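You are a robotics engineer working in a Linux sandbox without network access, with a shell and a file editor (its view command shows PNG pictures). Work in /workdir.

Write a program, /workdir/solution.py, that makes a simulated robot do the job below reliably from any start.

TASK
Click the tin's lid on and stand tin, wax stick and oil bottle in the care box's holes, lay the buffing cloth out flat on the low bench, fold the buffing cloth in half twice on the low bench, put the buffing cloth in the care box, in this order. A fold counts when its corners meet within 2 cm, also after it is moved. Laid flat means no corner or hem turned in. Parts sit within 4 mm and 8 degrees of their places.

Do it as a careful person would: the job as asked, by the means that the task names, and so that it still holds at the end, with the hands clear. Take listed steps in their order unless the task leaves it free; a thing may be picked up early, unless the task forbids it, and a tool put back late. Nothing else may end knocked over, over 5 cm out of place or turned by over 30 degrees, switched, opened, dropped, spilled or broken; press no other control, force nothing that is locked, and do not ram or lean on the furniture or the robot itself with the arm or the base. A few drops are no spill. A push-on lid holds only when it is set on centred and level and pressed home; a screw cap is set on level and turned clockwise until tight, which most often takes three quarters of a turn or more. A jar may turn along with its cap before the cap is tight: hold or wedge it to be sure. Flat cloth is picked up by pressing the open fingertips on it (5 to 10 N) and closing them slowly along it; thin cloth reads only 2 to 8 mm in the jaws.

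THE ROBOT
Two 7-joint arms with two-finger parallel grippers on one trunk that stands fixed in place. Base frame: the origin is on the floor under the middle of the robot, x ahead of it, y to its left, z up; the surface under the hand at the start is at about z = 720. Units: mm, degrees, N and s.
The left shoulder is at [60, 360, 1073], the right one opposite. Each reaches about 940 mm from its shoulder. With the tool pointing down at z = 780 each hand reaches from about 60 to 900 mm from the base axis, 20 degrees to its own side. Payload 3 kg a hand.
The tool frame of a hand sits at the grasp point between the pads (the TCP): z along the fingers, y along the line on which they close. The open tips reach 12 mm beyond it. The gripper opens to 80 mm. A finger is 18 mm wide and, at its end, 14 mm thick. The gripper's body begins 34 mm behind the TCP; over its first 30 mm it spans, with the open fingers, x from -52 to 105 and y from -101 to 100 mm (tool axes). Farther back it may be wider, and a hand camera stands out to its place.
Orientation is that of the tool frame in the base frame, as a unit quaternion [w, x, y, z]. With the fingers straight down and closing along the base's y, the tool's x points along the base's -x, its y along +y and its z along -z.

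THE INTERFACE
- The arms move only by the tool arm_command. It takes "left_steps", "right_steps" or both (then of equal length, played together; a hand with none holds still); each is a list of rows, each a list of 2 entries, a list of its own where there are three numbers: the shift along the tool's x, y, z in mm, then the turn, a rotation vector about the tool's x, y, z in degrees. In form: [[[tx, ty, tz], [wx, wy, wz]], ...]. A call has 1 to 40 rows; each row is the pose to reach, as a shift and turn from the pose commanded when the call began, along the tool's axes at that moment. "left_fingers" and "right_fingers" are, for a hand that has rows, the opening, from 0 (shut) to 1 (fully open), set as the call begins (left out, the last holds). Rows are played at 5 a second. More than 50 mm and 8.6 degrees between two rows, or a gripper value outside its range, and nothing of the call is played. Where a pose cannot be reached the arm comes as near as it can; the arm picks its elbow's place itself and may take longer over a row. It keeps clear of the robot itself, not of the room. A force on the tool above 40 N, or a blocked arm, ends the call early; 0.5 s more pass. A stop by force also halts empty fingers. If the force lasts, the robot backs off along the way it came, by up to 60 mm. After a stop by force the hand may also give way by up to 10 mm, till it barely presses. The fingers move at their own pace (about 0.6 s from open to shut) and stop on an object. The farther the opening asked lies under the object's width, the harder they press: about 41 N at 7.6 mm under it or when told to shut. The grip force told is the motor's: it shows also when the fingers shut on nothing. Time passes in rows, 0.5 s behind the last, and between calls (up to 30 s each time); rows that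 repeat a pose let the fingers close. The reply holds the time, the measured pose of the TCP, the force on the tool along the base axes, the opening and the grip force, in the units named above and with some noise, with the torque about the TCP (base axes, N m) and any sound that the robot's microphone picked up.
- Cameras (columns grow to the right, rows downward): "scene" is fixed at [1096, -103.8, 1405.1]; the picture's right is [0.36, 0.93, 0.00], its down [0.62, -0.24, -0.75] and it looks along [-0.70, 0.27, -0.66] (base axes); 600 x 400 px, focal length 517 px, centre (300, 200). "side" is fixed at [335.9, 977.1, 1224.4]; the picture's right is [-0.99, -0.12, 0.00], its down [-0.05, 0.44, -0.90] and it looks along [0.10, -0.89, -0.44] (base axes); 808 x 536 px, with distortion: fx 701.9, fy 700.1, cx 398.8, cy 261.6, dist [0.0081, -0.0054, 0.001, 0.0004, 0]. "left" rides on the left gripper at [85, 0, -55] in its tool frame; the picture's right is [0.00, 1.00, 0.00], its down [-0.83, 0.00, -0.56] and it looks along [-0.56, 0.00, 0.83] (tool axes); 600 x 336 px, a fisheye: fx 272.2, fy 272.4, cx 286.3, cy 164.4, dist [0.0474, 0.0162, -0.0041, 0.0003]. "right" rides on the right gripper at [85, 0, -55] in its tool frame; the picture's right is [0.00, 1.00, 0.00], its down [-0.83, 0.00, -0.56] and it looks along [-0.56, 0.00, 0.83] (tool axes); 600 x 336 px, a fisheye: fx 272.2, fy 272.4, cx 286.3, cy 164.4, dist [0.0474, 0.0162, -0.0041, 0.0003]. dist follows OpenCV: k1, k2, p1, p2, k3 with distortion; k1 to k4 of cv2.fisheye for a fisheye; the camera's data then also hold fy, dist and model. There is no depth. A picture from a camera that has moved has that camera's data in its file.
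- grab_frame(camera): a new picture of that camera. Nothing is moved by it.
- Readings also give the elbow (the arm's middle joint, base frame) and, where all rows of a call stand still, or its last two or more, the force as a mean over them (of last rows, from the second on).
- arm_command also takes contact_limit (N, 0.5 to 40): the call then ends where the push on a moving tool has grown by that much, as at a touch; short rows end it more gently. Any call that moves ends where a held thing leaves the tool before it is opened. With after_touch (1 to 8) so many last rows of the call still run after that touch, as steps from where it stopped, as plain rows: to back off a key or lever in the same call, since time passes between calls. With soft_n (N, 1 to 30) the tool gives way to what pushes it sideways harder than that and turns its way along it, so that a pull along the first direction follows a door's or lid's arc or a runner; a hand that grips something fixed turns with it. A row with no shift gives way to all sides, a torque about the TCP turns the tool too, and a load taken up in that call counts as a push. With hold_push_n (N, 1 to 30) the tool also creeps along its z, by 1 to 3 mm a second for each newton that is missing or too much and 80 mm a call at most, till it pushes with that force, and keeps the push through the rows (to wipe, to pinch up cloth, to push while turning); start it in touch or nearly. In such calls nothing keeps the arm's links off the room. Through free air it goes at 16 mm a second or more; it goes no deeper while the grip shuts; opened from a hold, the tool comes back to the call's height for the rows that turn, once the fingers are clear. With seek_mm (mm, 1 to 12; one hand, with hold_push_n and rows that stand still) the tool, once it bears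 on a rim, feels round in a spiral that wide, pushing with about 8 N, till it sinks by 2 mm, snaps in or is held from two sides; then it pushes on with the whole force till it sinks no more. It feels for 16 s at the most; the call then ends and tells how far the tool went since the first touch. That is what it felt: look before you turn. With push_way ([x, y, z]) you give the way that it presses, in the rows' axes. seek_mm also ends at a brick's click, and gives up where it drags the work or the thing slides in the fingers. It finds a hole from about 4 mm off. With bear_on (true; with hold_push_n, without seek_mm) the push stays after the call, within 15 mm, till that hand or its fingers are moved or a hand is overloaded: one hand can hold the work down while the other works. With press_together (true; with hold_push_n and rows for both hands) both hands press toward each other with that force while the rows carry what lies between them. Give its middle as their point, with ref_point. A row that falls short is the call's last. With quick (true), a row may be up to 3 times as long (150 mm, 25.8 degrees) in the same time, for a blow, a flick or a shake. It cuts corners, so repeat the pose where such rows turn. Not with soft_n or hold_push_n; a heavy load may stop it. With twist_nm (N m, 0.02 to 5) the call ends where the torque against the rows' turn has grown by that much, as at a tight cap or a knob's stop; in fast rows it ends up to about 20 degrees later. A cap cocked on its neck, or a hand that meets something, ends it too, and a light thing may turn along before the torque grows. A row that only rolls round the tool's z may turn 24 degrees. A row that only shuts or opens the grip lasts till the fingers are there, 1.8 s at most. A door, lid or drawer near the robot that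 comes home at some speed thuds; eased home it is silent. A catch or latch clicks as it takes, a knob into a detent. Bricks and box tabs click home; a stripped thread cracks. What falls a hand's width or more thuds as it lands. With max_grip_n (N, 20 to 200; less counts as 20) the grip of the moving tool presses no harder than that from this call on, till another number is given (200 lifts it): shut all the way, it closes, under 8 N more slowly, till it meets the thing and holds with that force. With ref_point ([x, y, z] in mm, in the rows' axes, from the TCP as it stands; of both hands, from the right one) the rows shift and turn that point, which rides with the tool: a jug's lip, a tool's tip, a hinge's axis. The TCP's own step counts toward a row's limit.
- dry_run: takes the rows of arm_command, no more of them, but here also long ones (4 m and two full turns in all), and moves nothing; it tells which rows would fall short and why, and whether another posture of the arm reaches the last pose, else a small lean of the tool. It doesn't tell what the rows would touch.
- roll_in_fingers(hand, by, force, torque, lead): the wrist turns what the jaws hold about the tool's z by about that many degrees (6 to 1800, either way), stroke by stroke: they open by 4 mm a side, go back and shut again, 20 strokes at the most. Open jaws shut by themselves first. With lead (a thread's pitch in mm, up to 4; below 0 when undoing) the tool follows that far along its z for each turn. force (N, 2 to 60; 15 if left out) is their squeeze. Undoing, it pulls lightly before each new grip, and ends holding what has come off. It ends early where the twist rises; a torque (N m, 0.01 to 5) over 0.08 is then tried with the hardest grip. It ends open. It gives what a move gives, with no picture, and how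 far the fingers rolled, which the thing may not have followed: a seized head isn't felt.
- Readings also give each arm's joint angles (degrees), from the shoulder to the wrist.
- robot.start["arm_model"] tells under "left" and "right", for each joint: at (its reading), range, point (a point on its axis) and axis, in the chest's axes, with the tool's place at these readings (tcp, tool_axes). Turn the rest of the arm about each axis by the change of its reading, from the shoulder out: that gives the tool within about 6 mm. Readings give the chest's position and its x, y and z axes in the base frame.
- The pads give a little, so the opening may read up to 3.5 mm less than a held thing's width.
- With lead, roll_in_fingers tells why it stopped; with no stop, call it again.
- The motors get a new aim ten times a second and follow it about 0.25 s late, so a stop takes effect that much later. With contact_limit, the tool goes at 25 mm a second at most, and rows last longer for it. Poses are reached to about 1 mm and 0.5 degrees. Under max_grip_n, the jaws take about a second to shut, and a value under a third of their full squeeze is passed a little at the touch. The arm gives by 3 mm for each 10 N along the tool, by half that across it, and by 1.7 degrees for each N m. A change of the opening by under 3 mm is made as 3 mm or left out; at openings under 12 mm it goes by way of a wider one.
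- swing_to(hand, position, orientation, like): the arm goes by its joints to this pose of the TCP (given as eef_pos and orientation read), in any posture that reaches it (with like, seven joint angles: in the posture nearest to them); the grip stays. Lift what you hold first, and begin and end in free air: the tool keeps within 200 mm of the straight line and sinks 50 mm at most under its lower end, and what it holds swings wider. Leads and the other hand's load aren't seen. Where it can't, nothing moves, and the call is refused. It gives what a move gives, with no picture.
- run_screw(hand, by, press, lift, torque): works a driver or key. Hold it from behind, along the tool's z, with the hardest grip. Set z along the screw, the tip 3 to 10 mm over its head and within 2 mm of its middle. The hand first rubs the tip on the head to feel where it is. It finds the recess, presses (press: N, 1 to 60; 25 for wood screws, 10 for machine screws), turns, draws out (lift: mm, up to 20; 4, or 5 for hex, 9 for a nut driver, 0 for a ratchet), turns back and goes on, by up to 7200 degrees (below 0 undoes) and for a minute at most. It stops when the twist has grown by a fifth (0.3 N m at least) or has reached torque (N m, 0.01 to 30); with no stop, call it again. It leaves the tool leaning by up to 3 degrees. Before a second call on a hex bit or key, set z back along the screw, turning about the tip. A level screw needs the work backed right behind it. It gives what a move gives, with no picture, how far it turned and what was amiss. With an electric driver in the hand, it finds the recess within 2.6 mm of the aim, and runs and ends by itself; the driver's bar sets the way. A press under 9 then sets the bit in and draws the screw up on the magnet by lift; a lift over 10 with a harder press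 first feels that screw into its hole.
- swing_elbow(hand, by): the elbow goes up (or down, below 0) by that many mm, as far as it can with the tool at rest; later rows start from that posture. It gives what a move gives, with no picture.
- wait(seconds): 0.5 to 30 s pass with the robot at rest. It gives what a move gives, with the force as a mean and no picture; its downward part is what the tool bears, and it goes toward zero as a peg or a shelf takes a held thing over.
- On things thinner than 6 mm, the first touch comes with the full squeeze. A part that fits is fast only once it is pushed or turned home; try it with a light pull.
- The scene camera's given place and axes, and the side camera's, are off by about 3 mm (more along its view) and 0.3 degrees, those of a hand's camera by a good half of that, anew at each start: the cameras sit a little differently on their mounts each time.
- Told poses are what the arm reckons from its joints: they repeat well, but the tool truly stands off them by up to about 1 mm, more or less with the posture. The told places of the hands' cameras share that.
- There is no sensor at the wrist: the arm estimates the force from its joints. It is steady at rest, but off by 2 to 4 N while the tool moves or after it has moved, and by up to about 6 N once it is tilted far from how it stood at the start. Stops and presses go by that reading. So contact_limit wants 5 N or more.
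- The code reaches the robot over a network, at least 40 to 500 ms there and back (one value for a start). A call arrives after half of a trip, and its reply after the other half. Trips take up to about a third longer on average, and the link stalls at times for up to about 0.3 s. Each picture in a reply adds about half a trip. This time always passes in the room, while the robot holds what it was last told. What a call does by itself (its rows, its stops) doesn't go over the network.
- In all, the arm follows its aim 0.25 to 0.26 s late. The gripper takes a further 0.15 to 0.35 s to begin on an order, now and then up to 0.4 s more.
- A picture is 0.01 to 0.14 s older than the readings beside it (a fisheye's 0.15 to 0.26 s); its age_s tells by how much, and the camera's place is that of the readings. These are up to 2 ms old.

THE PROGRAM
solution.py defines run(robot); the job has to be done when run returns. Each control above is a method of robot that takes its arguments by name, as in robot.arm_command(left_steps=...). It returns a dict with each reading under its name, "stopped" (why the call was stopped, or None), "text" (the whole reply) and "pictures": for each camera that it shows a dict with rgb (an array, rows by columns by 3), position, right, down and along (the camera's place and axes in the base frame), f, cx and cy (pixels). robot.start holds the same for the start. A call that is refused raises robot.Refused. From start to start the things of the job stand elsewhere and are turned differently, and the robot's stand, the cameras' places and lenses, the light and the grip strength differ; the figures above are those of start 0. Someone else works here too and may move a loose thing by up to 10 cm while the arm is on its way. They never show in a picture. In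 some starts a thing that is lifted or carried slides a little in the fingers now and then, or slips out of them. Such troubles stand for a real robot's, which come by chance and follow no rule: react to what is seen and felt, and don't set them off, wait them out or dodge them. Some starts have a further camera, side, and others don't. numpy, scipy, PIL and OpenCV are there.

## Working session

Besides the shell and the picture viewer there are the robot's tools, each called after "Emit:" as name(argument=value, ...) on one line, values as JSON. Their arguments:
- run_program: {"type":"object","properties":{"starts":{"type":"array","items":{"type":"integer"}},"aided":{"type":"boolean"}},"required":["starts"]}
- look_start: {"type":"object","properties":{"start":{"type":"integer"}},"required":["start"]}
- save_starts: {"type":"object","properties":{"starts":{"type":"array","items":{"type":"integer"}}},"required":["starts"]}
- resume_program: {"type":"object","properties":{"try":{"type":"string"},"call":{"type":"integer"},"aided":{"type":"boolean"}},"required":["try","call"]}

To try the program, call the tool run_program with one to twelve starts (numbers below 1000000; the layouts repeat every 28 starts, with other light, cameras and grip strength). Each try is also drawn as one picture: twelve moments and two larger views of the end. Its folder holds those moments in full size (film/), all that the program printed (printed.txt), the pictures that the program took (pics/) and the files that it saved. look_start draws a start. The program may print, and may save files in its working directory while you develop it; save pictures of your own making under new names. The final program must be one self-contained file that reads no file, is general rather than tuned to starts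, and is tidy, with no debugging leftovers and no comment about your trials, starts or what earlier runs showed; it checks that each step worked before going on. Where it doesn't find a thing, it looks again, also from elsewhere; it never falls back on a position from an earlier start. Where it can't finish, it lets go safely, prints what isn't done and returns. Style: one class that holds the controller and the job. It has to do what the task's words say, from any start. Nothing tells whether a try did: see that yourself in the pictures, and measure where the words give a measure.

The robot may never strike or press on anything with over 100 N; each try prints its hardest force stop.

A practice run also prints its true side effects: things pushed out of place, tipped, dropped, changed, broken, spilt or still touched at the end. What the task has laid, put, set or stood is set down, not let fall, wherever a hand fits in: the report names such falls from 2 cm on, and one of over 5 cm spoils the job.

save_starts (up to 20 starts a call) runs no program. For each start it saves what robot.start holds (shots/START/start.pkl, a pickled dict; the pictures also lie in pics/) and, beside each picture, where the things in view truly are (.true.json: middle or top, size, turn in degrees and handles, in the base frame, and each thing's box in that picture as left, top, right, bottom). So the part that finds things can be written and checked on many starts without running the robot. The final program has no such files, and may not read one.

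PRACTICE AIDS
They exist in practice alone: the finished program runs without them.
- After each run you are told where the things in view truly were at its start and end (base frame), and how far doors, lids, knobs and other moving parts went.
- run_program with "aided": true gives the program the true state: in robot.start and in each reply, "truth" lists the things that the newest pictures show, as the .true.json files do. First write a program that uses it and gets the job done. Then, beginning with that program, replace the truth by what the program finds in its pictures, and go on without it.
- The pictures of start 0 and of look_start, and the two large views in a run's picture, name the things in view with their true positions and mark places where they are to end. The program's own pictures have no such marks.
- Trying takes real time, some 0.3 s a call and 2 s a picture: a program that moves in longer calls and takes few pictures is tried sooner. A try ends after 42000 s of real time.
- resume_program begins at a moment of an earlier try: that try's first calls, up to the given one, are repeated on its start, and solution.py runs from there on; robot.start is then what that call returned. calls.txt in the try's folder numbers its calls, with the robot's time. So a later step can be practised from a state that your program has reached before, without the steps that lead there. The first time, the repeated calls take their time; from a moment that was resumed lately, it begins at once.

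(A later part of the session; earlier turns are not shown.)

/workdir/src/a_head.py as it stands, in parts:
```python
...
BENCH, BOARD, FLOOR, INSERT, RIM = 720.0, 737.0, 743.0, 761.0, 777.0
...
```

Emit:
run_program(starts=[56,58,59,60,61,63,65,66,67,75,76,79], aided=true)

```text
start 56: the program ran to its end; ended at 503 s after 317 calls; force stops 0; side effects: none; picture: runs/009_start56/film.png
truly, at the start (base frame, mm): polish tin middle [378.0, 172.0, 754.0], turned -50.0 degrees; wax stick middle [545.0, 138.0, 768.0], turned -82.0 degrees; oil bottle middle [600.0, 138.0, 783.0], turned -90.0 degrees; polish lid middle [488.0, 138.0, 743.0], turned -90.0 degrees; buffing cloth middle [473.0, 325.0, 741.0], its own corners [[433.0, 428.0, 721.0], [475.0, 312.0, 721.0], [546.0, 234.0, 721.0], [396.0, 324.0, 721.0]], 22% lying open; low bench top [633.0, 340.0, 720.0], turned -90.0 degrees; care box top [500.0, -119.0, 743.0], turned -90.0 degrees; care box middle [500.0, -80.0, 757.0], turned -90.0 degrees; care kit board middle [500.0, -30.0, 735.0], turned -90.0 degrees
truly, at the end (base frame, mm): polish tin middle [434.0, 37.0, 760.0], turned 148.0 degrees; wax stick middle [511.0, 35.0, 774.0], turned -90.0 degrees; oil bottle middle [572.0, 37.0, 789.0], turned -90.0 degrees; polish lid middle [434.0, 37.0, 775.0], turned -168.0 degrees; buffing cloth middle [556.0, 394.0, 725.0], its own corners [[462.0, 601.0, 725.0], [560.0, 515.0, 722.0], [549.0, 191.0, 731.0], [409.0, 253.0, 721.0]], 59% lying open; low bench top [633.0, 340.0, 720.0], turned -90.0 degrees; care box top [500.0, -119.0, 743.0], turned -90.0 degrees; care box middle [500.0, -80.0, 757.0], turned -90.0 degrees; folded orange t-shirt middle [520.0, 811.0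, 749.0], turned -89.0 degrees; folded orange t-shirt middle [526.0, 803.0, 729.0], turned -91.0 degrees; care kit board middle [500.0, -30.0, 735.0], turned -90.0 degrees; orange t-shirt middle [824.0, 819.0, 763.0], its own corners (two of the hem, then the upper outer ends) [[734.0, 795.0, 723.0], [830.0, 830.0, 722.0], [737.0, 709.0, 729.0], [757.0, 876.0, 721.0]], the middle of its top edge [927.0, 788.0, 722.0], 12% lying open
truly, parts that move: first castor wheel turns from 0 (shut) to 360 (open) degrees: -0 at the start, -0 to -0 on the way, -0 at the end; first castor fork turns from 0 (shut) to 360 (open) degrees: 0 at the start, 0 to 0 on the way, 0 at the end

start 58: the program ran to its end; ended at 490 s after 265 calls; force stops 0; side effects: none; picture: runs/009_start58/film.png
truly, at the start (base frame, mm): polish tin middle [387.0, 305.0, 747.0], turned 119.0 degrees; wax stick middle [545.0, 238.0, 768.0], turned -82.0 degrees; oil bottle middle [600.0, 238.0, 783.0], turned -90.0 degrees; polish lid middle [488.0, 238.0, 743.0], turned -90.0 degrees; buffing cloth middle [499.0, 516.0, 742.0], its own corners [[466.0, 628.0, 721.0], [497.0, 487.0, 721.0], [589.0, 458.0, 774.0], [418.0, 545.0, 721.0]], 18% lying open; low bench top [633.0, 440.0, 720.0], turned -90.0 degrees; care box top [500.0, -19.0, 743.0], turned -90.0 degrees; care box middle [500.0, 20.0, 757.0], turned -90.0 degrees; care kit board middle [500.0, 70.0, 735.0], turned -90.0 degrees
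truly, at the end (base frame, mm): polish tin middle [434.0, 135.0, 760.0], turned 23.0 degrees; wax stick middle [511.0, 136.0, 774.0], turned -90.0 degrees; oil bottle middle [572.0, 135.0, 789.0], turned -90.0 degrees; polish lid middle [434.0, 135.0, 775.0], turned -167.0 degrees; buffing cloth middle [469.0, 631.0, 733.0], its own corners [[606.0, 716.0, 750.0], [421.0, 681.0, 723.0], [365.0, 530.0, 727.0], [458.0, 697.0, 721.0]], 27% lying open; low bench top [633.0, 440.0, 720.0], turned -90.0 degrees; care box top [500.0, -19.0, 743.0], turned -90.0 degrees; folded orange t-shirt middle [520.0, 911.0, 749.0], turned -89.0 degrees; care box middle [500.0, 20.0, 757.0], turned -90.0 degrees; folded orange t-shirt middle [526.0, 903.0, 729.0], turned -91.0 degrees; care kit board middle [500.0, 70.0, 735.0], turned -90.0 degrees; orange t-shirt middle [824.0, 919.0, 763.0], its own corners (two of the hem, then the upper outer ends) [[734.0, 895.0, 723.0], [830.0, 930.0, 722.0], [737.0, 809.0, 729.0], [757.0, 976.0, 721.0]], the middle of its top edge [927.0, 888.0, 722.0], 12% lying open
truly, parts that move: first castor wheel turns from 0 (shut) to 360 (open) degrees: -0 at the start, -0 to -0 on the way, -0 at the end; first castor fork turns from 0 (shut) to 360 (open) degrees: 0 at the start, 0 to 0 on the way, 0 at the end

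start 59: the program ran to its end; ended at 492 s after 278 calls; force stops 2, the hardest at 40 N; side effects: none; picture: runs/009_start59/film.png
truly, at the start (base frame, mm): polish tin middle [410.0, 188.0, 754.0], turned -90.0 degrees; wax stick middle [322.0, 234.0, 730.0], turned 25.0 degrees; oil bottle middle [600.0, 188.0, 783.0], turned -90.0 degrees; polish lid middle [488.0, 188.0, 743.0], turned -90.0 degrees; buffing cloth middle [558.0, 426.0, 739.0], its own corners [[560.0, 554.0, 735.0], [554.0, 419.0, 721.0], [558.0, 301.0, 721.0], [495.0, 477.0, 721.0]], 27% lying open; low bench top [632.0, 390.0, 720.0], turned -90.0 degrees; care box top [500.0, -69.0, 743.0], turned -90.0 degrees; care box middle [500.0, -30.0, 757.0], turned -90.0 degrees; care kit board middle [500.0, 20.0, 735.0], turned -90.0 degrees; folded orange t-shirt middle [520.0, 861.0, 749.0], turned -89.0 degrees
truly, at the end (base frame, mm): polish tin middle [435.0, 87.0, 760.0], turned -90.0 degrees; wax stick middle [322.0, 234.0, 730.0], turned 25.0 degrees; oil bottle middle [448.0, 271.0, 738.0], turned 72.0 degrees; polish lid middle [435.0, 87.0, 775.0], turned -87.0 degrees; buffing cloth middle [546.0, 430.0, 725.0], its own corners [[407.0, 282.0, 762.0], [614.0, 300.0, 727.0], [586.0, 607.0, 736.0], [404.0, 591.0, 727.0]], 65% lying open; low bench top [632.0, 390.0, 720.0], turned -90.0 degrees; care box top [500.0, -69.0, 743.0], turned -90.0 degrees; care box middle [500.0, -30.0, 757.0], turned -90.0 degrees; care kit board middle [500.0, 20.0, 735.0], turned -90.0 degrees; folded orange t-shirt middle [526.0, 853.0, 729.0], turned -91.0 degrees; folded orange t-shirt middle [520.0, 861.0, 749.0], turned -89.0 degrees
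truly, parts that move: first castor wheel turns from 0 (shut) to 360 (open) degrees: -0 at the start, -0 to -0 on the way, -0 at the end

start 60: the program ran to its end; ended at 826 s after 411 calls; force stops 0; side effects: none; picture: runs/009_start60/film.png
truly, at the start (base frame, mm): polish tin middle [343.0, 223.0, 746.0], turned 2.0 degrees; wax stick middle [495.0, 138.0, 768.0], turned -82.0 degrees; oil bottle middle [550.0, 138.0, 783.0], turned -90.0 degrees; polish lid middle [438.0, 138.0, 743.0], turned -90.0 degrees; buffing cloth middle [469.0, 338.0, 743.0], its own corners [[430.0, 453.0, 723.0], [473.0, 330.0, 721.0], [519.0, 229.0, 721.0], [374.0, 350.0, 722.0]], 25% lying open; low bench top [583.0, 340.0, 720.0], turned -90.0 degrees; care box top [450.0, -119.0, 743.0], turned -90.0 degrees; care box middle [450.0, -80.0, 757.0], turned -90.0 degrees; care kit board middle [450.0, -30.0, 735.0], turned -90.0 degrees
truly, at the end (base frame, mm): polish tin middle [392.0, 37.0, 783.0], turned -165.0 degrees; wax stick middle [346.0, 108.0, 768.0], turned -69.0 degrees; oil bottle middle [396.0, 114.0, 783.0], turned -75.0 degrees; polish lid middle [393.0, 31.0, 796.0], turned 70.0 degrees; buffing cloth middle [637.0, 424.0, 724.0], its own corners [[701.0, 252.0, 750.0], [670.0, 561.0, 723.0], [511.0, 608.0, 722.0], [505.0, 261.0, 721.0]], 60% lying open; low bench top [583.0, 340.0, 720.0], turned -90.0 degrees; care box top [362.0, -138.0, 743.0], turned -76.0 degrees; care box middle [352.0, -100.0, 757.0], turned -76.0 degrees; orange t-shirt middle [775.0, 819.0, 763.0], its own corners (two of the hem, then the upper outer ends) [[684.0, 795.0, 723.0], [780.0, 830.0, 722.0], [687.0, 709.0, 729.0], [707.0, 876.0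, 721.0]], the middle of its top edge [878.0, 787.0, 722.0], 12% lying open; care kit board middle [344.0, -66.0, 735.0], turned -76.0 degrees; folded orange t-shirt middle [470.0, 811.0, 749.0], turned -89.0 degrees; folded orange t-shirt middle [476.0, 803.0, 729.0], turned -91.0 degrees
truly, parts that move: first castor fork turns from 0 (shut) to 360 (open) degrees: 0 at the start, 0 to 0 on the way, 0 at the end; first castor wheel turns from 0 (shut) to 360 (open) degrees: -0 at the start, -0 to -0 on the way, -0 at the end

start 61: the program ran to its end; ended at 448 s after 226 calls; force stops 0; side effects: none; picture: runs/009_start61/film.png
truly, at the start (base frame, mm): polish tin middle [360.0, 38.0, 754.0], turned -90.0 degrees; wax stick middle [495.0, 38.0, 768.0], turned -82.0 degrees; oil bottle middle [550.0, 38.0, 783.0], turned -90.0 degrees; polish lid middle [438.0, 38.0, 743.0], turned -90.0 degrees; buffing cloth middle [526.0, 285.0, 745.0], its own corners [[498.0, 404.0, 721.0], [531.0, 267.0, 721.0], [600.0, 194.0, 723.0], [431.0, 278.0, 721.0]], 19% lying open; low bench top [583.0, 240.0, 720.0], turned -90.0 degrees; care box top [450.0, -219.0, 743.0], turned -90.0 degrees; care box middle [450.0, -180.0, 757.0], turned -90.0 degrees; care kit board middle [450.0, -130.0, 735.0], turned -90.0 degrees; folded orange t-shirt middle [470.0, 711.0, 749.0], turned -89.0 degrees; folded orange t-shirt middle [476.0, 703.0, 729.0], turned -91.0 degrees
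truly, at the end (base frame, mm): polish tin middle [384.0, -64.0, 760.0], turned -108.0 degrees; wax stick middle [461.0, -63.0, 774.0], turned -90.0 degrees; oil bottle middle [521.0, -65.0, 789.0], turned -90.0 degrees; polish lid middle [384.0, -64.0, 775.0], turned -108.0 degrees; buffing cloth middle [509.0, 332.0, 725.0], its own corners [[383.0, 125.0, 721.0], [624.0, 264.0, 730.0], [574.0, 558.0, 746.0], [648.0, 301.0, 721.0]], 44% lying open; low bench top [583.0, 240.0, 720.0], turned -90.0 degrees; care box top [450.0, -219.0, 743.0], turned -90.0 degrees; care kit board middle [450.0, -130.0, 735.0], turned -90.0 degrees; care box middle [450.0, -180.0, 757.0], turned -90.0 degrees; folded orange t-shirt middle [470.0, 711.0, 749.0], turned -89.0 degrees; folded orange t-shirt middle [476.0, 703.0, 729.0], turned -91.0 degrees

start 63: the program ran to its end; ended at 291 s after 179 calls; force stops 0; side effects: none; picture: runs/009_start63/film.png
truly, at the start (base frame, mm): polish tin middle [398.0, 155.0, 747.0], turned 7.0 degrees; wax stick middle [419.0, 90.0, 768.0], turned -20.0 degrees; oil bottle middle [600.0, 88.0, 783.0], turned -90.0 degrees; polish lid middle [488.0, 88.0, 743.0], turned -90.0 degrees; buffing cloth middle [583.0, 351.0, 745.0], its own corners [[543.0, 446.0, 721.0], [597.0, 345.0, 721.0], [693.0, 234.0, 721.0], [533.0, 332.0, 735.0]], 17% lying open; low bench top [633.0, 290.0, 720.0], turned -90.0 degrees; care box top [500.0, -169.0, 743.0], turned -90.0 degrees; care box middle [500.0, -130.0, 757.0], turned -90.0 degrees; care kit board middle [500.0, -80.0, 735.0], turned -90.0 degrees
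truly, at the end (base frame, mm): polish tin middle [435.0, -14.0, 760.0], turned 25.0 degrees; wax stick middle [511.0, -14.0, 774.0], turned 0.0 degrees; oil bottle middle [572.0, -13.0, 789.0], turned -90.0 degrees; polish lid middle [435.0, -14.0, 775.0], turned -126.0 degrees; buffing cloth middle [523.0, 375.0, 726.0], its own corners [[436.0, 171.0, 721.0], [550.0, 393.0, 721.0], [638.0, 536.0, 721.0], [655.0, 349.0, 721.0]], 42% lying open; low bench top [633.0, 290.0, 720.0], turned -90.0 degrees; care box top [500.0, -169.0, 743.0], turned -90.0 degrees; care kit board middle [500.0, -80.0, 735.0], turned -90.0 degrees; care box middle [500.0, -130.0, 757.0], turned -90.0 degrees; folded orange t-shirt middle [520.0, 761.0, 749.0], turned -89.0 degrees; folded orange t-shirt middle [526.0, 753.0, 729.0], turned -91.0 degrees
truly, parts that move: first castor wheel turns from 0 (shut) to 360 (open) degrees: -0 at the start, -0 to -0 on the way, -0 at the end; first castor fork turns from 0 (shut) to 360 (open) degrees: 0 at the start, 0 to 0 on the way, 0 at the end

start 65: the program ran to its end; ended at 479 s after 260 calls; force stops 3, the hardest at 40 N; side effects: none; picture: runs/009_start65/film.png
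truly, at the start (base frame, mm): polish tin middle [341.0, 258.0, 754.0], turned -16.0 degrees; wax stick middle [495.0, 238.0, 768.0], turned -82.0 degrees; oil bottle middle [550.0, 238.0, 783.0], turned -90.0 degrees; polish lid middle [438.0, 238.0, 743.0], turned -90.0 degrees; buffing cloth middle [447.0, 421.0, 740.0], its own corners [[417.0, 558.0, 721.0], [459.0, 417.0, 721.0], [501.0, 313.0, 721.0], [376.0, 438.0, 721.0]], 26% lying open; low bench top [583.0, 440.0, 720.0], turned -90.0 degrees; care box top [450.0, -19.0, 743.0], turned -90.0 degrees; care box middle [450.0, 20.0, 757.0], turned -90.0 degrees; care kit board middle [450.0, 70.0, 735.0], turned -90.0 degrees
truly, at the end (base frame, mm): polish tin middle [385.0, 135.0, 760.0], turned -121.0 degrees; wax stick middle [461.0, 135.0, 774.0], turned -90.0 degrees; oil bottle middle [522.0, 135.0, 789.0], turned -90.0 degrees; polish lid middle [385.0, 135.0, 775.0], turned -168.0 degrees; buffing cloth middle [379.0, 562.0, 728.0], its own corners [[431.0, 349.0, 737.0], [505.0, 597.0, 724.0], [388.0, 744.0, 722.0], [515.0, 593.0, 721.0]], 37% lying open; low bench top [583.0, 440.0, 720.0], turned -90.0 degrees; care box top [450.0, -19.0, 743.0], turned -90.0 degrees; care box middle [450.0, 20.0, 757.0], turned -90.0 degrees; care kit board middle [450.0, 70.0, 735.0], turned -90.0 degrees
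truly, parts that move: first castor wheel turns from 0 (shut) to 360 (open) degrees: -0 at the start, -0 to -0 on the way, -0 at the end; first castor fork turns from 0 (shut) to 360 (open) degrees: 0 at the start, 0 to 0 on the way, 0 at the end

start 66: the program ran to its end; ended at 503 s after 313 calls; force stops 3, the hardest at 40 N; side effects: none; picture: runs/009_start66/film.png
truly, at the start (base frame, mm): polish tin middle [349.0, 40.0, 754.0], turned -90.0 degrees; wax stick middle [495.0, 38.0, 768.0], turned -82.0 degrees; oil bottle middle [550.0, 38.0, 783.0], turned -90.0 degrees; polish lid middle [438.0, 38.0, 743.0], turned -90.0 degrees; buffing cloth middle [452.0, 263.0, 739.0], its own corners [[443.0, 411.0, 727.0], [459.0, 253.0, 721.0], [439.0, 156.0, 721.0], [382.0, 284.0, 721.0]], 25% lying open; low bench top [582.0, 240.0, 720.0], turned -90.0 degrees; care box top [450.0, -219.0, 743.0], turned -90.0 degrees; care box middle [450.0, -180.0, 757.0], turned -90.0 degrees; care kit board middle [450.0, -130.0, 735.0], turned -90.0 degrees
truly, at the end (base frame, mm): polish tin middle [385.0, -64.0, 760.0], turned -108.0 degrees; wax stick middle [459.0, -64.0, 774.0], turned -180.0 degrees; oil bottle middle [521.0, -64.0, 789.0], turned -90.0 degrees; polish lid middle [385.0, -64.0, 775.0], turned -107.0 degrees; buffing cloth middle [694.0, 303.0, 726.0], its own corners [[622.0, 473.0, 725.0], [750.0, 455.0, 731.0], [760.0, 124.0, 722.0], [611.0, 145.0, 728.0]], 66% lying open; low bench top [582.0, 240.0, 720.0], turned -90.0 degrees; care box top [450.0, -219.0, 743.0], turned -90.0 degrees; folded orange t-shirt middle [476.0, 703.0, 729.0], turned -91.0 degrees; care kit board middle [450.0, -130.0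, 735.0], turned -90.0 degrees; folded orange t-shirt middle [470.0, 711.0, 749.0], turned -89.0 degrees; care box middle [450.0, -180.0, 757.0], turned -90.0 degrees
truly, parts that move: first castor wheel turns from 0 (shut) to 360 (open) degrees: -0 at the start, -0 to -0 on the way, -0 at the end; first castor fork turns from 0 (shut) to 360 (open) degrees: 0 at the start, 0 to 0 on the way, 0 at the end

start 67: the program ran to its end; ended at 606 s after 330 calls; force stops 2, the hardest at 40 N; side effects: care cloth is still touched; picture: runs/009_start67/film.png
truly, at the start (base frame, mm): polish tin middle [350.0, 126.0, 754.0], turned 21.0 degrees; wax stick middle [495.0, 88.0, 768.0], turned -82.0 degrees; oil bottle middle [550.0, 88.0, 783.0], turned -90.0 degrees; polish lid middle [438.0, 88.0, 743.0], turned -90.0 degrees; buffing cloth middle [489.0, 269.0, 746.0], its own corners [[442.0, 369.0, 729.0], [496.0, 264.0, 721.0], [560.0, 146.0, 721.0], [393.0, 271.0, 727.0]], 19% lying open; low bench top [583.0, 290.0, 720.0], turned -90.0 degrees; care box top [450.0, -169.0, 743.0], turned -90.0 degrees; care box middle [450.0, -130.0, 757.0], turned -90.0 degrees; care kit board middle [450.0, -80.0, 735.0], turned -90.0 degrees
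truly, at the end (base frame, mm): polish tin middle [385.0, -15.0, 760.0], turned 116.0 degrees; wax stick middle [461.0, -14.0, 774.0], turned -90.0 degrees; oil bottle middle [522.0, -15.0, 789.0], turned -90.0 degrees; polish lid middle [385.0, -15.0, 775.0], turned 114.0 degrees; buffing cloth middle [492.0, 350.0, 722.0], its own corners [[676.0, 178.0, 721.0], [650.0, 524.0, 724.0], [328.0, 521.0, 721.0], [352.0, 178.0, 721.0]], 92% lying open; low bench top [583.0, 290.0, 720.0], turned -90.0 degrees; care box top [450.0, -169.0, 743.0], turned -90.0 degrees; folded orange t-shirt middle [476.0, 753.0, 729.0], turned -91.0 degrees; care kit board middle [450.0, -80.0, 735.0], turned -90.0 degrees; folded orange t-shirt middle [470.0, 761.0, 749.0], turned -89.0 degrees; care box middle [450.0, -130.0, 757.0], turned -90.0 degrees
truly, parts that move: first castor wheel turns from 0 (shut) to 360 (open) degrees: -0 at the start, -0 to -0 on the way, -0 at the end; first castor fork turns from 0 (shut) to 360 (open) degrees: 0 at the start, 0 to 0 on the way, 0 at the end

start 75: the program ran to its end; ended at 386 s after 207 calls; force stops 0; side effects: care cloth is still touched; picture: runs/009_start75/film.png
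truly, at the start (base frame, mm): polish tin middle [299.0, 132.0, 747.0], turned -172.0 degrees; wax stick middle [495.0, 88.0, 768.0], turned -82.0 degrees; oil bottle middle [550.0, 88.0, 783.0], turned -90.0 degrees; polish lid middle [438.0, 88.0, 743.0], turned -90.0 degrees; buffing cloth middle [525.0, 334.0, 744.0], its own corners [[478.0, 438.0, 726.0], [525.0, 327.0, 721.0], [554.0, 222.0, 721.0], [426.0, 328.0, 721.0]], 23% lying open; low bench top [583.0, 290.0, 720.0], turned -90.0 degrees; care box top [450.0, -169.0, 743.0], turned -90.0 degrees; care box middle [450.0, -130.0, 757.0], turned -90.0 degrees; care kit board middle [450.0, -80.0, 735.0], turned -90.0 degrees
truly, at the end (base frame, mm): polish tin middle [385.0, -13.0, 760.0], turned 163.0 degrees; wax stick middle [460.0, -14.0, 774.0], turned -90.0 degrees; oil bottle middle [522.0, -14.0, 789.0], turned -90.0 degrees; polish lid middle [385.0, -13.0, 775.0], turned -165.0 degrees; buffing cloth middle [522.0, 338.0, 726.0], its own corners [[595.0, 574.0, 742.0], [647.0, 238.0, 721.0], [434.0, 195.0, 779.0], [633.0, 247.0, 721.0]], 47% lying open; low bench top [583.0, 290.0, 720.0], turned -90.0 degrees; care box top [450.0, -169.0, 743.0], turned -90.0 degrees; care kit board middle [450.0, -80.0, 735.0], turned -90.0 degrees; care box middle [450.0, -130.0, 757.0], turned -90.0 degrees; first castor wheel middle [1000.0, 60.0, 732.0], turned to -0.0 degrees (shut 0.0, open 360.0)
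truly, parts that move: first castor wheel turns from 0 (shut) to 360 (open) degrees: -0 at the start, -0 to -0 on the way, -0 at the end; first castor fork turns from 0 (shut) to 360 (open) degrees: 0 at the start, 0 to 0 on the way, 0 at the end

start 76: the program ran to its end; ended at 564 s after 304 calls; force stops 0; side effects: none; picture: runs/009_start76/film.png
truly, at the start (base frame, mm): polish tin middle [410.0, 188.0, 754.0], turned -90.0 degrees; wax stick middle [320.0, 192.0, 730.0], turned -139.0 degrees; oil bottle middle [600.0, 188.0, 783.0], turned -90.0 degrees; polish lid middle [488.0, 188.0, 743.0], turned -90.0 degrees; buffing cloth middle [559.0, 348.0, 743.0], its own corners [[529.0, 470.0, 727.0], [572.0, 335.0, 721.0], [631.0, 250.0, 766.0], [504.0, 351.0, 721.0]], 19% lying open; low bench top [633.0, 390.0, 720.0], turned -90.0 degrees; care box top [500.0, -69.0, 743.0], turned -90.0 degrees; care box middle [500.0, -30.0, 757.0], turned -90.0 degrees; care kit board middle [500.0, 20.0, 735.0], turned -90.0 degrees
truly, at the end (base frame, mm): polish tin middle [435.0, 86.0, 760.0], turned -108.0 degrees; wax stick middle [510.0, 87.0, 774.0], turned -90.0 degrees; oil bottle middle [572.0, 87.0, 789.0], turned -90.0 degrees; polish lid middle [435.0, 86.0, 775.0], turned -109.0 degrees; buffing cloth middle [501.0, 445.0, 722.0], its own corners [[674.0, 620.0, 721.0], [326.0, 611.0, 724.0], [335.0, 266.0, 721.0], [672.0, 271.0, 734.0]], 98% lying open; low bench top [633.0, 390.0, 720.0], turned -90.0 degrees; care box top [500.0, -69.0, 743.0], turned -90.0 degrees; care box middle [500.0, -30.0, 757.0], turned -90.0 degrees; care kit board middle [500.0, 20.0, 735.0], turned -90.0 degrees; folded orange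 t-shirt middle [526.0, 853.0, 729.0], turned -91.0 degrees; folded orange t-shirt middle [520.0, 861.0, 749.0], turned -89.0 degrees
truly, parts that move: first castor wheel turns from 0 (shut) to 360 (open) degrees: -0 at the start, -0 to -0 on the way, -0 at the end; first castor fork turns from 0 (shut) to 360 (open) degrees: 0 at the start, 0 to 0 on the way, 0 at the end

start 79: the program ran to its end; ended at 620 s after 331 calls; force stops 1, the hardest at 40 N; side effects: none; picture: runs/009_start79/film.png
truly, at the start (base frame, mm): polish tin middle [283.0, 206.0, 746.0], turned 63.0 degrees; wax stick middle [495.0, 138.0, 768.0], turned -82.0 degrees; oil bottle middle [550.0, 138.0, 783.0], turned -90.0 degrees; polish lid middle [438.0, 138.0, 743.0], turned -90.0 degrees; buffing cloth middle [525.0, 361.0, 740.0], its own corners [[498.0, 438.0, 721.0], [536.0, 347.0, 721.0], [567.0, 214.0, 721.0], [465.0, 430.0, 721.0]], 24% lying open; low bench top [582.0, 340.0, 720.0], turned -90.0 degrees; care box top [450.0, -119.0, 743.0], turned -90.0 degrees; care box middle [450.0, -80.0, 757.0], turned -90.0 degrees; care kit board middle [450.0, -30.0, 735.0], turned -90.0 degrees; folded orange t-shirt middle [470.0, 811.0, 749.0], turned -89.0 degrees
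truly, at the end (base frame, mm): polish tin middle [383.0, 35.0, 760.0], turned -123.0 degrees; wax stick middle [460.0, 36.0, 774.0], turned -90.0 degrees; oil bottle middle [522.0, 36.0, 789.0], turned -90.0 degrees; polish lid middle [383.0, 35.0, 775.0], turned -168.0 degrees; buffing cloth middle [558.0, 388.0, 726.0], its own corners [[390.0, 236.0, 721.0], [639.0, 323.0, 728.0], [647.0, 611.0, 721.0], [690.0, 331.0, 721.0]], 40% lying open; low bench top [582.0, 340.0, 720.0], turned -90.0 degrees; care box top [450.0, -119.0, 743.0], turned -90.0 degrees; care kit board middle [450.0, -30.0, 735.0], turned -90.0 degrees; care box middle [450.0, -80.0, 757.0], turned -90.0 degrees
truly, parts that move: first castor wheel turns from 0 (shut) to 360 (open) degrees: -0 at the start, -0 to -0 on the way, -0 at the end; first castor fork turns from 0 (shut) to 360 (open) degrees: 0 at the start, 0 to 0 on the way, 0 at the end
```

```bash
cd /workdir
head -2 runs/009_start56/log.txt | cut -c1-250; for s in 56 58 59 60 61 63; do echo == $s; grep -E "ERROR|FATAL|sheet area|apex|span|folded|Error" runs/009_start$s/log.txt | cut -c1-150; done
```

```text
/workdir/runs/009_start56 /workdir/runs/009_start56
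variant {'a': 14, 'b': 14, 'w': 28, 'release': 2, 'rounds': 5, 'short': 20, 'wipe': 0, 'side2': 270, 'lean2': 0, 'in2': 20, 'w2': 34, 'short2': 20, 'in3': 28, 'w3': 44, 'side3': 90}
== 56
ERROR an arm fell short
ERROR stopped in row 5 (left hand): the held thing left the tool; the commanded pose is now the measured one
  sheet area 0.21 [193. 156. 242.  79.] stray 40
    apex [618. 372. 722.] from held 269 length 350
    span 282
  sheet area 0.56 [305. 201. 318. 165.] stray 28
    span 284
  sheet area 0.62 [333. 157. 356. 234.] stray 27
    span 333
  sheet area 0.60 [345. 161. 366. 236.] stray 39
ERROR a corner of the cloth cannot be pinched
  sheet area 0.59 [352. 158. 368. 227.] stray 35
ERROR a corner of the cloth cannot be pinched
== 58
ERROR stopped in row 20 (left hand): the held thing left the tool; the commanded pose is now the measured one
ERROR an arm fell short
  sheet area 0.17 [144. 173. 203.  92.] stray 34
ERROR an arm fell short
  sheet area 0.29 [386.  45. 384.  46.] stray 122
ERROR an arm fell short
  sheet area 0.39 [388.  65. 406.  56.] stray 162
ERROR an arm fell short
  sheet area 0.39 [359.  48. 370.  80.] stray 122
ERROR an arm fell short
  sheet area 0.48 [344. 100. 299. 245.] stray 57
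    span 334
== 59
ERROR the lid is not in the fingers
ERROR no hand can get at the stick
ERROR no hand can get at the stick
ERROR no hand can get at the stick
FATAL Traceback (most recent call last):
    raise RuntimeError(f'no hand can get at the {name}')
RuntimeError: no hand can get at the stick
  sheet area 0.28 [253.  60. 278. 109.] stray 60
    apex [610. 509. 722.] from held 317 length 391
    span 319
ERROR stopped in row 19 (right hand): the force on the tool passed its limit at 40 N (the readings are from after the stop); the commanded pose is now
  sheet area 0.40 [335. 166. 335. 104.] stray 33
    apex [664. 414. 722.] from held 305 length 372
    span 315
  sheet area 0.67 [330. 252. 356. 212.] stray 14
ERROR stopped in row 4 (right hand): the held thing left the tool; the commanded pose is now the measured one
  sheet area 0.66 [330. 252. 356. 208.] stray 12
ERROR an arm fell short
  sheet area 0.66 [322. 252. 357. 203.] stray 13
ERROR stopped in row 4 (right hand): the force on the tool passed its limit at 40 N (the readings are from after the stop); the commanded pose is now 
== 60
ERROR stopped in row 6 (right hand): the held thing left the tool; the commanded pose is now the measured one
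ERROR the open tin was not found
ERROR an arm fell short
ERROR the tin did not go into its hole
ERROR the tin did not go into its hole
FATAL Traceback (most recent call last):
    raise RuntimeError(f'the {name} did not go into its hole')
RuntimeError: the tin did not go into its hole
  sheet area 0.23 [230.  55. 254. 154.] stray 44
    apex [520. 322. 722.] from held 159 length 329
ERROR no neighbouring corner came out
  sheet area 0.30 [365.  40. 284. 181.] stray 19
    apex [512. 346. 722.] from held 168 length 354
ERROR no neighbouring corner came out
  sheet area 0.26 [374.  58. 307.  93.] stray 57
    apex [532. 388. 722.] from held 212 length 371
ERROR no neighbouring corner came out
  sheet area 0.27 [335.  68. 325.  74.] stray 59
    apex [598. 472. 722.] from held 319 length 392
ERROR a corner of the cloth cannot be pinched
  sheet area 0.43 [397.  94. 358.  81.] stray 145
    apex [641. 439. 722.] from held 327 length 420
    span 333
== 61
  sheet area 0.19 [190.  57. 229. 159.] stray 32
    apex [652. 300. 722.] from held 312 length 402
ERROR a corner of the cloth cannot be pinched
  sheet area 0.45 [349.  55. 300. 257.] stray 49
ERROR a corner of the cloth cannot be pinched
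  sheet area 0.35 [ 95. 270. 155. 261.] stray 62
    apex [627. 267. 722.] from held 275 length 424
ERROR a corner of the cloth cannot be pinched
FATAL ^^^^^^^^^^^^^^^^^^^^^^^^^^^^^^^^^^^^^^^^^^^^^^^^^^^^
    raise RuntimeError(stopped or 'an arm fell short')
RuntimeError: an arm fell short
== 63
ERROR an arm fell short
  sheet area 0.16 [233.  57. 253.  96.] stray 73
    apex [653. 362. 722.] from held 319 length 440
ERROR a corner of the cloth cannot be pinched
FATAL ^^^^^^^^^^^^^^^^^^^^^^^^^^^^^^^^^^^^^^^^^^^^^^^^^^^^
    raise RuntimeError(stopped or 'an arm fell short')
RuntimeError: an arm fell short
```

```bash
cd /workdir && for s in 65 66 67 75 76 79; do echo == $s; grep -E "ERROR|FATAL|sheet area|apex|span|folded|Error" runs/009_start$s/log.txt | cut -c1-150; done
```

```text
== 65
ERROR an arm fell short
  sheet area 0.26 [197. 168. 255. 101.] stray 49
ERROR an arm fell short
  sheet area 0.37 [376.  49. 285. 247.] stray 39
ERROR an arm fell short
  sheet area 0.33 [398.  48. 404.  38.] stray 103
ERROR an arm fell short
  sheet area 0.36 [409.   4. 397.  82.] stray 110
ERROR an arm fell short
  sheet area 0.35 [386.  84. 412.  26.] stray 106
ERROR the lowest corner of the cloth was not caught
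== 66
ERROR stopped in row 4 (left hand): the held thing left the tool; the commanded pose is now the measured one
  sheet area 0.25 [222.  92. 256. 143.] stray 35
    apex [683. 261. 722.] from held 321 length 426
    span 327
  sheet area 0.61 [348. 232. 336. 197.] stray 17
  sheet area 0.98 [348. 339. 334. 340.] stray 16
    span 311
  sheet area 0.73 [353. 246. 324. 234.] stray 27
  sheet area 0.98 [331. 342. 354. 336.] stray 15
    span 327
FATAL 8, in take_near_corners
    raise RuntimeError('the cloth is not to be seen')
RuntimeError: the cloth is not to be seen
== 67
ERROR an arm fell short
  sheet area 0.18 [240.  62. 246.  77.] stray 79
    apex [598. 407. 722.] from held 309 length 360
ERROR a corner of the cloth cannot be pinched
  sheet area 0.35 [363. 258. 204. 140.] stray 44
    apex [635. 361. 722.] from held 304 length 414
    span 309
  sheet area 0.61 [340. 182. 340. 253.] stray 30
ERROR a corner of the cloth cannot be pinched
  sheet area 0.64 [343. 192. 357. 256.] stray 20
  sheet area 0.96 [340. 338. 346. 338.] stray 5
FATAL ^
    raise RuntimeError(stopped or 'an arm fell short')
RuntimeError: stopped in row 1 (left hand): the force on the tool passed its limit at 40 N (the readings are from after the stop); the commanded pose 
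== 75
ERROR an arm fell short
  sheet area 0.22 [228.  66. 249. 122.] stray 51
    apex [640. 306. 722.] from held 280 length 410
    span 313
  sheet area 0.49 [251. 228. 330. 202.] stray 43
    apex [671. 259. 722.] from held 292 length 447
ERROR stopped in row 3 (left hand): the held thing left the tool; the commanded pose is now the measured one
FATAL hand: pose for hand, pose in self.spread(450, 770, 250, 350).items() if hand in holding}, step=30)
    raise RuntimeError(stopped or 'an arm fell short')
RuntimeError: an arm fell short
== 76
  sheet area 0.19 [186.  82. 206. 142.] stray 45
    apex [580. 477. 722.] from held 273 length 334
ERROR a corner of the cloth cannot be pinched
  sheet area 0.44 [356. 232. 151. 219.] stray 39
    span 332
  sheet area 0.39 [364.  66. 336.  56.] stray 99
    apex [684. 410. 722.] from held 321 length 443
    span 329
  sheet area 0.50 [333. 180. 360. 166.] stray 15
    span 321
  sheet area 0.68 [347. 216. 356. 249.] stray 10
== 79
ERROR an arm fell short
  sheet area 0.23 [187. 115. 278. 100.] stray 40
    apex [602. 432. 722.] from held 293 length 327
ERROR a corner of the cloth cannot be pinched
  sheet area 0.34 [242. 257. 237. 114.] stray 29
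    apex [560. 486. 722.] from held 307 length 358
    span 319
  sheet area 0.28 [357. 188. 294.  78.] stray 61
ERROR the lowest corner of the cloth was not caught
  sheet area 0.28 [352. 182. 326.  76.] stray 59
    apex [676. 349. 722.] from held 309 length 443
ERROR a corner of the cloth cannot be pinched
FATAL ^^^^^^^^^^^^^^^^^^^^^^^^^^^^^^^^^^^^^^^^^^^^^^^^^^^^
    raise RuntimeError(stopped or 'an arm fell short')
RuntimeError: an arm fell short
```

```bash
cd /workdir && grep -B34 -m1 "cannot be pinched" runs/009_start61/log.txt | cut -c1-175; head -2 runs/009_start61/log.txt | tail -1 | cut -c1-80
```

```text
    apex [652. 300. 722.] from held 312 length 402
  #107 l t=203.7 rt=802 n=25  at [628. 308. 827.] err [ 0.1  0.2 -0.8] 0.4 F [ 0. -0.  3.] op 60.0 J [-27, 31, 31, 121, -28, 35, -123]  
  #108 picture left take_corners 
     cloth [[447, 525, 721], [623, 336, 721], [389, 116, 775], [656, 300, 724]] top 780.0 open 0.44
    corner [653. 299.] angle 95 [2.7 2.9]
  #109 l t=205.9 rt=818 n=4  at [628. 307. 740.] err [ 0.1  0.3 -1. ] 0.4 F [-1. -1.  2.] op 27.9 J [-21, 42, 24, 117, -36, 28, -118]  
  #110 l t=207.5 rt=829 n=4 hold_p at [628. 307. 736.] err [ 0.1  0.6 -5.5] 0.4 F [ 1. -1.  3.] op 27.9 J [-21, 43, 23, 117, -36, 28, -117]  
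  #111 l t=209.3 rt=841 n=2 hold_p at [628. 307. 734.] err [-0.1  0.  -1.6] 0.0 F [-0. -0.  6.] op 0.0 J [-20, 43, 23, 117, -36, 28, -117]  
  #112 picture left take_corners 
     cloth [[447, 525, 721], [623, 336, 721], [389, 116, 775], [656, 300, 723]] top 780.0 open 0.44
  #113 l t=211.5 rt=855 n=2  at [629. 307. 734.] err [ 0.2 -0.4 -0.1] 0.1 F [-1. -2.  4.] op 39.9 J [-20, 43, 23, 117, -36, 28, -117]  
  #114 l t=213.3 rt=868 n=4  at [628. 307. 803.] err [-0.6  0.  -1.2] 0.2 F [-0. -1.  1.] op 39.9 J [-25, 34, 29, 121, -31, 33, -121]  
  #115 l t=214.7 rt=877 n=3  at [628. 307. 828.] err [-0.4  0.5 -0.4] 0.2 F [-1.  0.  0.] op 60.0 J [-27, 31, 32, 122, -28, 34, -123]  
  #116 picture left take_corners 
     cloth [[447, 526, 721], [622, 338, 721], [389, 116, 775], [655, 297, 724]] top 780.0 open 0.44
    corner [653. 296.] angle 91 [3.7 1.9]
  #117 l t=216.9 rt=891 n=4  at [621. 305. 740.] err [-0.5 -0.3 -1.1] 0.2 F [-2. -1.  1.] op 27.9 J [-21, 41, 24, 119, -36, 26, -117]  
  #118 l t=218.6 rt=901 n=4 hold_p at [621. 306. 735.] err [-0.7  0.2 -6.4] 0.2 F [-0.  1.  4.] op 27.9 J [-21, 42, 23, 119, -37, 26, -116]  
  #119 l t=220.6 rt=914 n=2 hold_p at [621. 306. 734.] err [ 0.2  0.  -0.3] 0.0 F [-1. -1.  7.] op 0.0 J [-21, 42, 23, 119, -37, 26, -116]  
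  #120 picture left take_corners 
     cloth [[453, 528, 721], [630, 325, 720], [389, 116, 775], [660, 283, 724]] top 780.0 open 0.46
  #121 l t=223.3 rt=932 n=2  at [621. 306. 735.] err [-0.1  0.   0.5] 0.2 F [-1. -2.  4.] op 39.9 J [-21, 42, 23, 119, -37, 26, -116]  
  #122 l t=225.0 rt=942 n=4  at [621. 306. 802.] err [-0.1  0.5 -2.7] 0.2 F [-1.  1.  0.] op 39.9 J [-26, 33, 30, 122, -31, 32, -120]  
  #123 l t=226.4 rt=950 n=3  at [629. 303. 829.] err [ 0.3 -0.8  0.7] 0.2 F [-1. -1. -1.] op 60.0 J [-27, 31, 32, 121, -28, 35, -122]  
  #124 picture left take_corners 
     cloth [[453, 529, 721], [624, 332, 721], [389, 116, 775], [656, 288, 724]] top 780.0 open 0.45
    corner [654. 287.] angle 95 [2.8 0.9]
  #125 l t=228.6 rt=965 n=4  at [616. 298. 742.] err [ 0.1 -0.3  0.6] 0.1 F [-2. -2.  1.] op 27.9 J [-21, 41, 24, 120, -36, 26, -116]  
  #126 l t=230.2 rt=977 n=4 hold_p at [616. 297. 735.] err [ 0.  -0.6 -6.3] 0.1 F [-1. -1.  2.] op 27.9 J [-20, 42, 23, 120, -37, 26, -115]  
  #127 l t=236.3 rt=1023 n=2 hold_p at [616. 297. 734.] err [ 0.4 -0.2 -0.5] 0.4 F [-1. -1.  7.] op 0.0 J [-20, 42, 23, 119, -37, 26, -115]  
  #128 picture left take_corners 
     cloth [[461, 527, 721], [632, 320, 721], [389, 116, 775], [661, 274, 724]] top 780.0 open 0.46
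  #129 l t=238.9 rt=1042 n=2  at [616. 297. 735.] err [ 0.  -0.1  0.5] 0.1 F [-1. -3.  3.] op 39.9 J [-20, 42, 23, 119, -37, 26, -115]  
  #130 l t=240.6 rt=1053 n=4  at [615. 298. 802.] err [-0.6  1.1 -2.1] 0.3 F [-1. -1.  0.] op 39.9 J [-26, 33, 30, 123, -31, 31, -120]  
ERROR a corner of the cloth cannot be pinched
variant {'a': 16, 'b': 20, 'w': 28, 'release': 1, 'rounds': 5, 'short': 20, 'wip
```

```bash
cd /workdir && for s in 56 58 59 60 61 63 65 66 67 75 76 79; do echo == $s; grep -B2 -E "ERROR an arm fell|FATAL|ERROR stopped" runs/009_start$s/log.txt | grep -E "^  #.*(out of reach|stopped|short|joint)" | sed 's/rt=[0-9]* //; s/; the commanded.*//' | cut -c1-215 | head -3; done
```

```text
== 56
  #94 l t=133.5 n=12  at [543. 136. 895.] err [33.4 99.6 50.3] 8.6 F [ 1.  0. -1.] op 0.0 J [-8, 15, 32, 131, -14, 37, -137] stopped in row 5 (left hand): the held thing left the tool
== 58
  #40 l t=66.5 n=22  at [715. 168. 767.] err [ 1.5 -0.2  9.7] 0.1 F [ 0. -2.  2.] op 0.0 J [39, 52, -25, 93, 26, 40, -122] stopped in row 20 (left hand): the held thing left the tool
  #151 l t=245.1 n=18  at [ 571.  538. 1036.] err [-14.8   9.2 -12.8] 5.9 F [ 1.  1. -1.] op 79.5 J [-70, 44, 73, 92, -38, 109, 3]  {'left hand out of reach, approached as far as the arm can': 'row 16 (row 16: the a
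  #181 l t=311.3 n=20  at [598. 516. 995.] err [-41.3  62.4 -53.9] 28.3 F [ 1.  1. -0.] op 79.5 J [-70, 47, 73, 96, -41, 98, -14]  {'left hand out of reach, approached as far as the arm can': 'row 14 (row 14: the ar
== 59
  #159 dry right [307. 233. 734.] side 366 FAIL ['row 5, 6 (row 5: joint 7 at its end (1 is at the shoulder); short by 34.0 mm and 80.0 degrees; another posture of the arm reaches the last
  #195 r t=311.3 n=19  at [619. 282. 766.] err [0.1 2.2 5.9] 0.7 F [2. 1. 1.] op 1.9 J [66, 85, -48, 45, 89, 50, -76] stopped in row 19 (right hand): the force on the tool passed its limit at 40 N (the readings are 
  #195 l t=311.3 n=19  at [620. 601. 765.] err [0.4 2.3 5.3] 0.4 F [-0. -0. -0.] op 2.2 J [-25, 39, 2, 112, -3, 29, -111] stopped in row 19 (right hand): the force on the tool passed its limit at 40 N (the readings 
== 60
  #40 r t=71.0 n=23  at [368. 218. 869.] err [-301.4  143.4  107.6] 34.0 F [-0. -0. -1.] op 28.0 J [40, 36, 25, 103, -20, 46, -15] stopped in row 6 (right hand): the held thing left the tool
== 61
  #226 r t=447.9 n=9  at [444. 167. 850.] err [  14.5  287.1 -150.4] 0.3 F [-1. -0. -2.] op 79.8 J [109, 67, -70, 99, 68, 68, -72]  {'right hand out of reach, approached as far as the arm can': 'row 1 (row 1: the ar
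== 63
  #179 r t=291.1 n=9  at [449. 221. 839.] err [  18.9  289.7 -160.7] 0.2 F [ 2. -0. -1.] op 80.0 J [96, 59, -52, 87, 51, 60, -60]  {'right hand out of reach, approached as far as the arm can': 'row 1 (row 1: the arm
== 65
  #141 l t=226.0 n=21  at [ 600.  489. 1000.] err [-22.6  65.2 -51.4] 28.1 F [ 0. -1.  0.] op 79.5 J [-72, 52, 81, 99, -46, 99, -9]  {'left hand out of reach, approached as far as the arm can': 'row 15 (row 15: the 
  #171 l t=295.8 n=18  at [ 571.  540. 1036.] err [-13.2  10.  -12.8] 5.5 F [-0. -1. -0.] op 79.5 J [-71, 46, 75, 91, -40, 110, 5]  {'left hand out of reach, approached as far as the arm can': 'row 16 (row 16: the a
  #201 l t=358.9 n=21  at [ 602.  487. 1001.] err [-21.4  64.4 -50. ] 27.4 F [-0. -1. -2.] op 80.1 J [-71, 49, 78, 99, -43, 97, -10]  {'left hand out of reach, approached as far as the arm can': 'row 15 (row 15: the
== 66
  #54 l t=73.3 n=12  at [494.  38. 889.] err [ 33.7 102.2  44.1] 8.7 F [-1. -1. -2.] op 0.0 J [-3, 19, 39, 129, -19, 38, -122] stopped in row 4 (left hand): the held thing left the tool
== 67
  #330 l t=605.5 n=2  at [346. 499. 734.] err [1.1 0.  0.1] 0.2 F [ 0. -2.  3.] op 23.3 J [-23, 23, -9, 164, -27, -8, -94] stopped in row 1 (left hand): the force on the tool passed its limit at 40 N (the readings a
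== 75
  #206 l t=384.6 n=16  at [647. 278. 800.] err [ 181.5 -187.9 -294.5] 74.8 F [-0. -1. -0.] op 0.0 J [-12, 34, 20, 116, -20, 33, -144] stopped in row 3 (left hand): the held thing left the tool
  #206 r t=384.6 n=16  at [390. 182. 834.] err [ -75.7    0.7 -261.1] 0.5 F [ 0.  1. -2.] op 2.5 J [113, 60, -63, 104, 63, 60, -66] stopped in row 3 (left hand): the held thing left the tool
  #207 r t=386.1 n=4  at [434. 210. 787.] err [-16.  -10.5  17.1] 0.3 F [ 1. -0.  1.] op 2.5 J [101, 67, -58, 90, 64, 60, -65]  {'right hand out of reach, approached as far as the arm can': 'row 4 (row 4: the arm wo
== 76
== 79
  #331 r t=619.7 n=9  at [451. 271. 841.] err [  20.7  290.7 -158.9] 0.4 F [ 2. -1.  2.] op 79.9 J [94, 68, -57, 73, 56, 68, -55]  {'right hand out of reach, approached as far as the arm can': 'row 1 (row 1: the arm
```

```bash
cd /workdir && for s in 56 63 67 79; do echo == $s; grep -B4 -m1 "ERROR an arm fell" runs/009_start$s/log.txt | sed 's/rt=[0-9]* //' | cut -c1-170; done; grep "#151 l" runs/009_start58/log.txt | cut -c130-520; grep "#226 r" runs/009_start61/log.txt | cut -c130-520; grep -B8 "#330 l" runs/009_start67/log.txt | cut -c1-150
```

```text
== 56
  #58 l t=82.6 n=8 hold_p at [717.  69. 760.] err [ 2.  -0.8 -1.7] 0.6 F [-11.   3.  30.] op 53.4 J [16, 56, 10, 81, -12, 44, -30]  {'heard': 'snap'}
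   lid pressed [ 2.7 -0.5 -0.3] snap
   chose 0 gap 3.0 side 120
  #60 l t=87.2 n=19  at [432.  35. 818.] err [ -2.8   0.9 -14.5] 0.6 F [ 1. -2.  1.] op 53.4 J [23, 20, 17, 138, -13, 24, -10]  
ERROR an arm fell short
== 63
  #65 l t=108.8 n=8 hold_p at [715.  74. 760.] err [ 2.5 -1.7 -2.4] 0.6 F [-10.   4.  30.] op 53.9 J [26, 54, -3, 83, 4, 42, -24]  {'heard': 'snap'}
   lid pressed [ 2.4 -1.5 -1.1] snap
   chose 5 gap 3.0 side 117
  #67 l t=113.7 n=19  at [434. -15. 817.] err [ -0.8   0.4 -14.6] 0.8 F [ 1.  1. -0.] op 53.9 J [42, 23, 3, 131, -2, 26, -16]  
ERROR an arm fell short
== 67
   lid pressed [ 1.6 -0.3 -0.8] snap
  #59 dry left [383. -14. 784.] side -57 FAIL ['row 6, 7, 8, 9 (row 6: joint 7 at its end (1 is at the shoulder); short by 8.0 mm and 70.0 degrees; another posture of the
   chose 35 gap 3.0 side 117
  #61 l t=104.4 n=23  at [384. -15. 819.] err [ -1.    1.  -13.2] 0.6 F [ 0. -1. -1.] op 53.5 J [26, 20, 21, 138, -16, 24, -3]  
ERROR an arm fell short
== 79
  #98 l t=168.0 n=8 hold_p at [693.  70. 761.] err [ 1.8 -1.2 -2.3] 0.7 F [-8.  4. 30.] op 53.6 J [30, 51, -6, 89, 8, 39, -25]  {'heard': 'snap'}
   lid pressed [ 2.3 -1.5 -0.8] snap
   chose 5 gap 3.0 side 117
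  #100 l t=173.3 n=20  at [383.  34. 818.] err [ -1.4   0.4 -14.2] 0.6 F [ 1. -0. -0.] op 53.6 J [46, 15, -1, 145, 2, 20, -19]  
ERROR an arm fell short
 109, 3]  {'left hand out of reach, approached as far as the arm can': 'row 16 (row 16: the arm would meet the other arm; short by 21.0 mm and 6.0 degrees)'}
 68, -72]  {'right hand out of reach, approached as far as the arm can': 'row 1 (row 1: the arm would meet the other arm; short by 20.0 mm and 0.0 degrees)'}
  #325 picture left take_corners 
     cloth [[678, 167, 721], [669, 514, 724], [319, 521, 721], [352, 178, 721]] top 732.0 open 0.95
    corner [320. 519.] angle 94 [0.7 1.6]
  #326 l t=600.1 rt=2966 n=4  at [345. 499. 740.] err [ 0.3  0.4 -0.6] 0.5 F [2. 1. 3.] op 28.1 J [-24, 22, -9, 164, -28, -7, -94]  {'stops so far': '
  #327 l t=601.6 rt=2977 n=4 hold_p at [345. 499. 736.] err [ 0.2  0.5 -4.8] 0.5 F [1. 0. 1.] op 28.1 J [-23, 23, -9, 164, -27, -8, -94]  {'stops so f
  #328 l t=604.2 rt=3005 n=2 hold_p at [345. 499. 734.] err [-0.4 -0.2 -2.2] 0.2 F [-0.  0.  4.] op 0.0 J [-23, 23, -10, 164, -27, -8, -94]  {'stops s
  #329 picture left take_corners 
     cloth [[678, 167, 721], [669, 514, 724], [319, 521, 721], [352, 178, 721]] top 732.0 open 0.95
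  #330 l t=605.5 rt=3024 n=2  at [346. 499. 734.] err [1.1 0.  0.1] 0.2 F [ 0. -2.  3.] op 23.3 J [-23, 23, -9, 164, -27, -8, -94] stopped in row 1 (l
```

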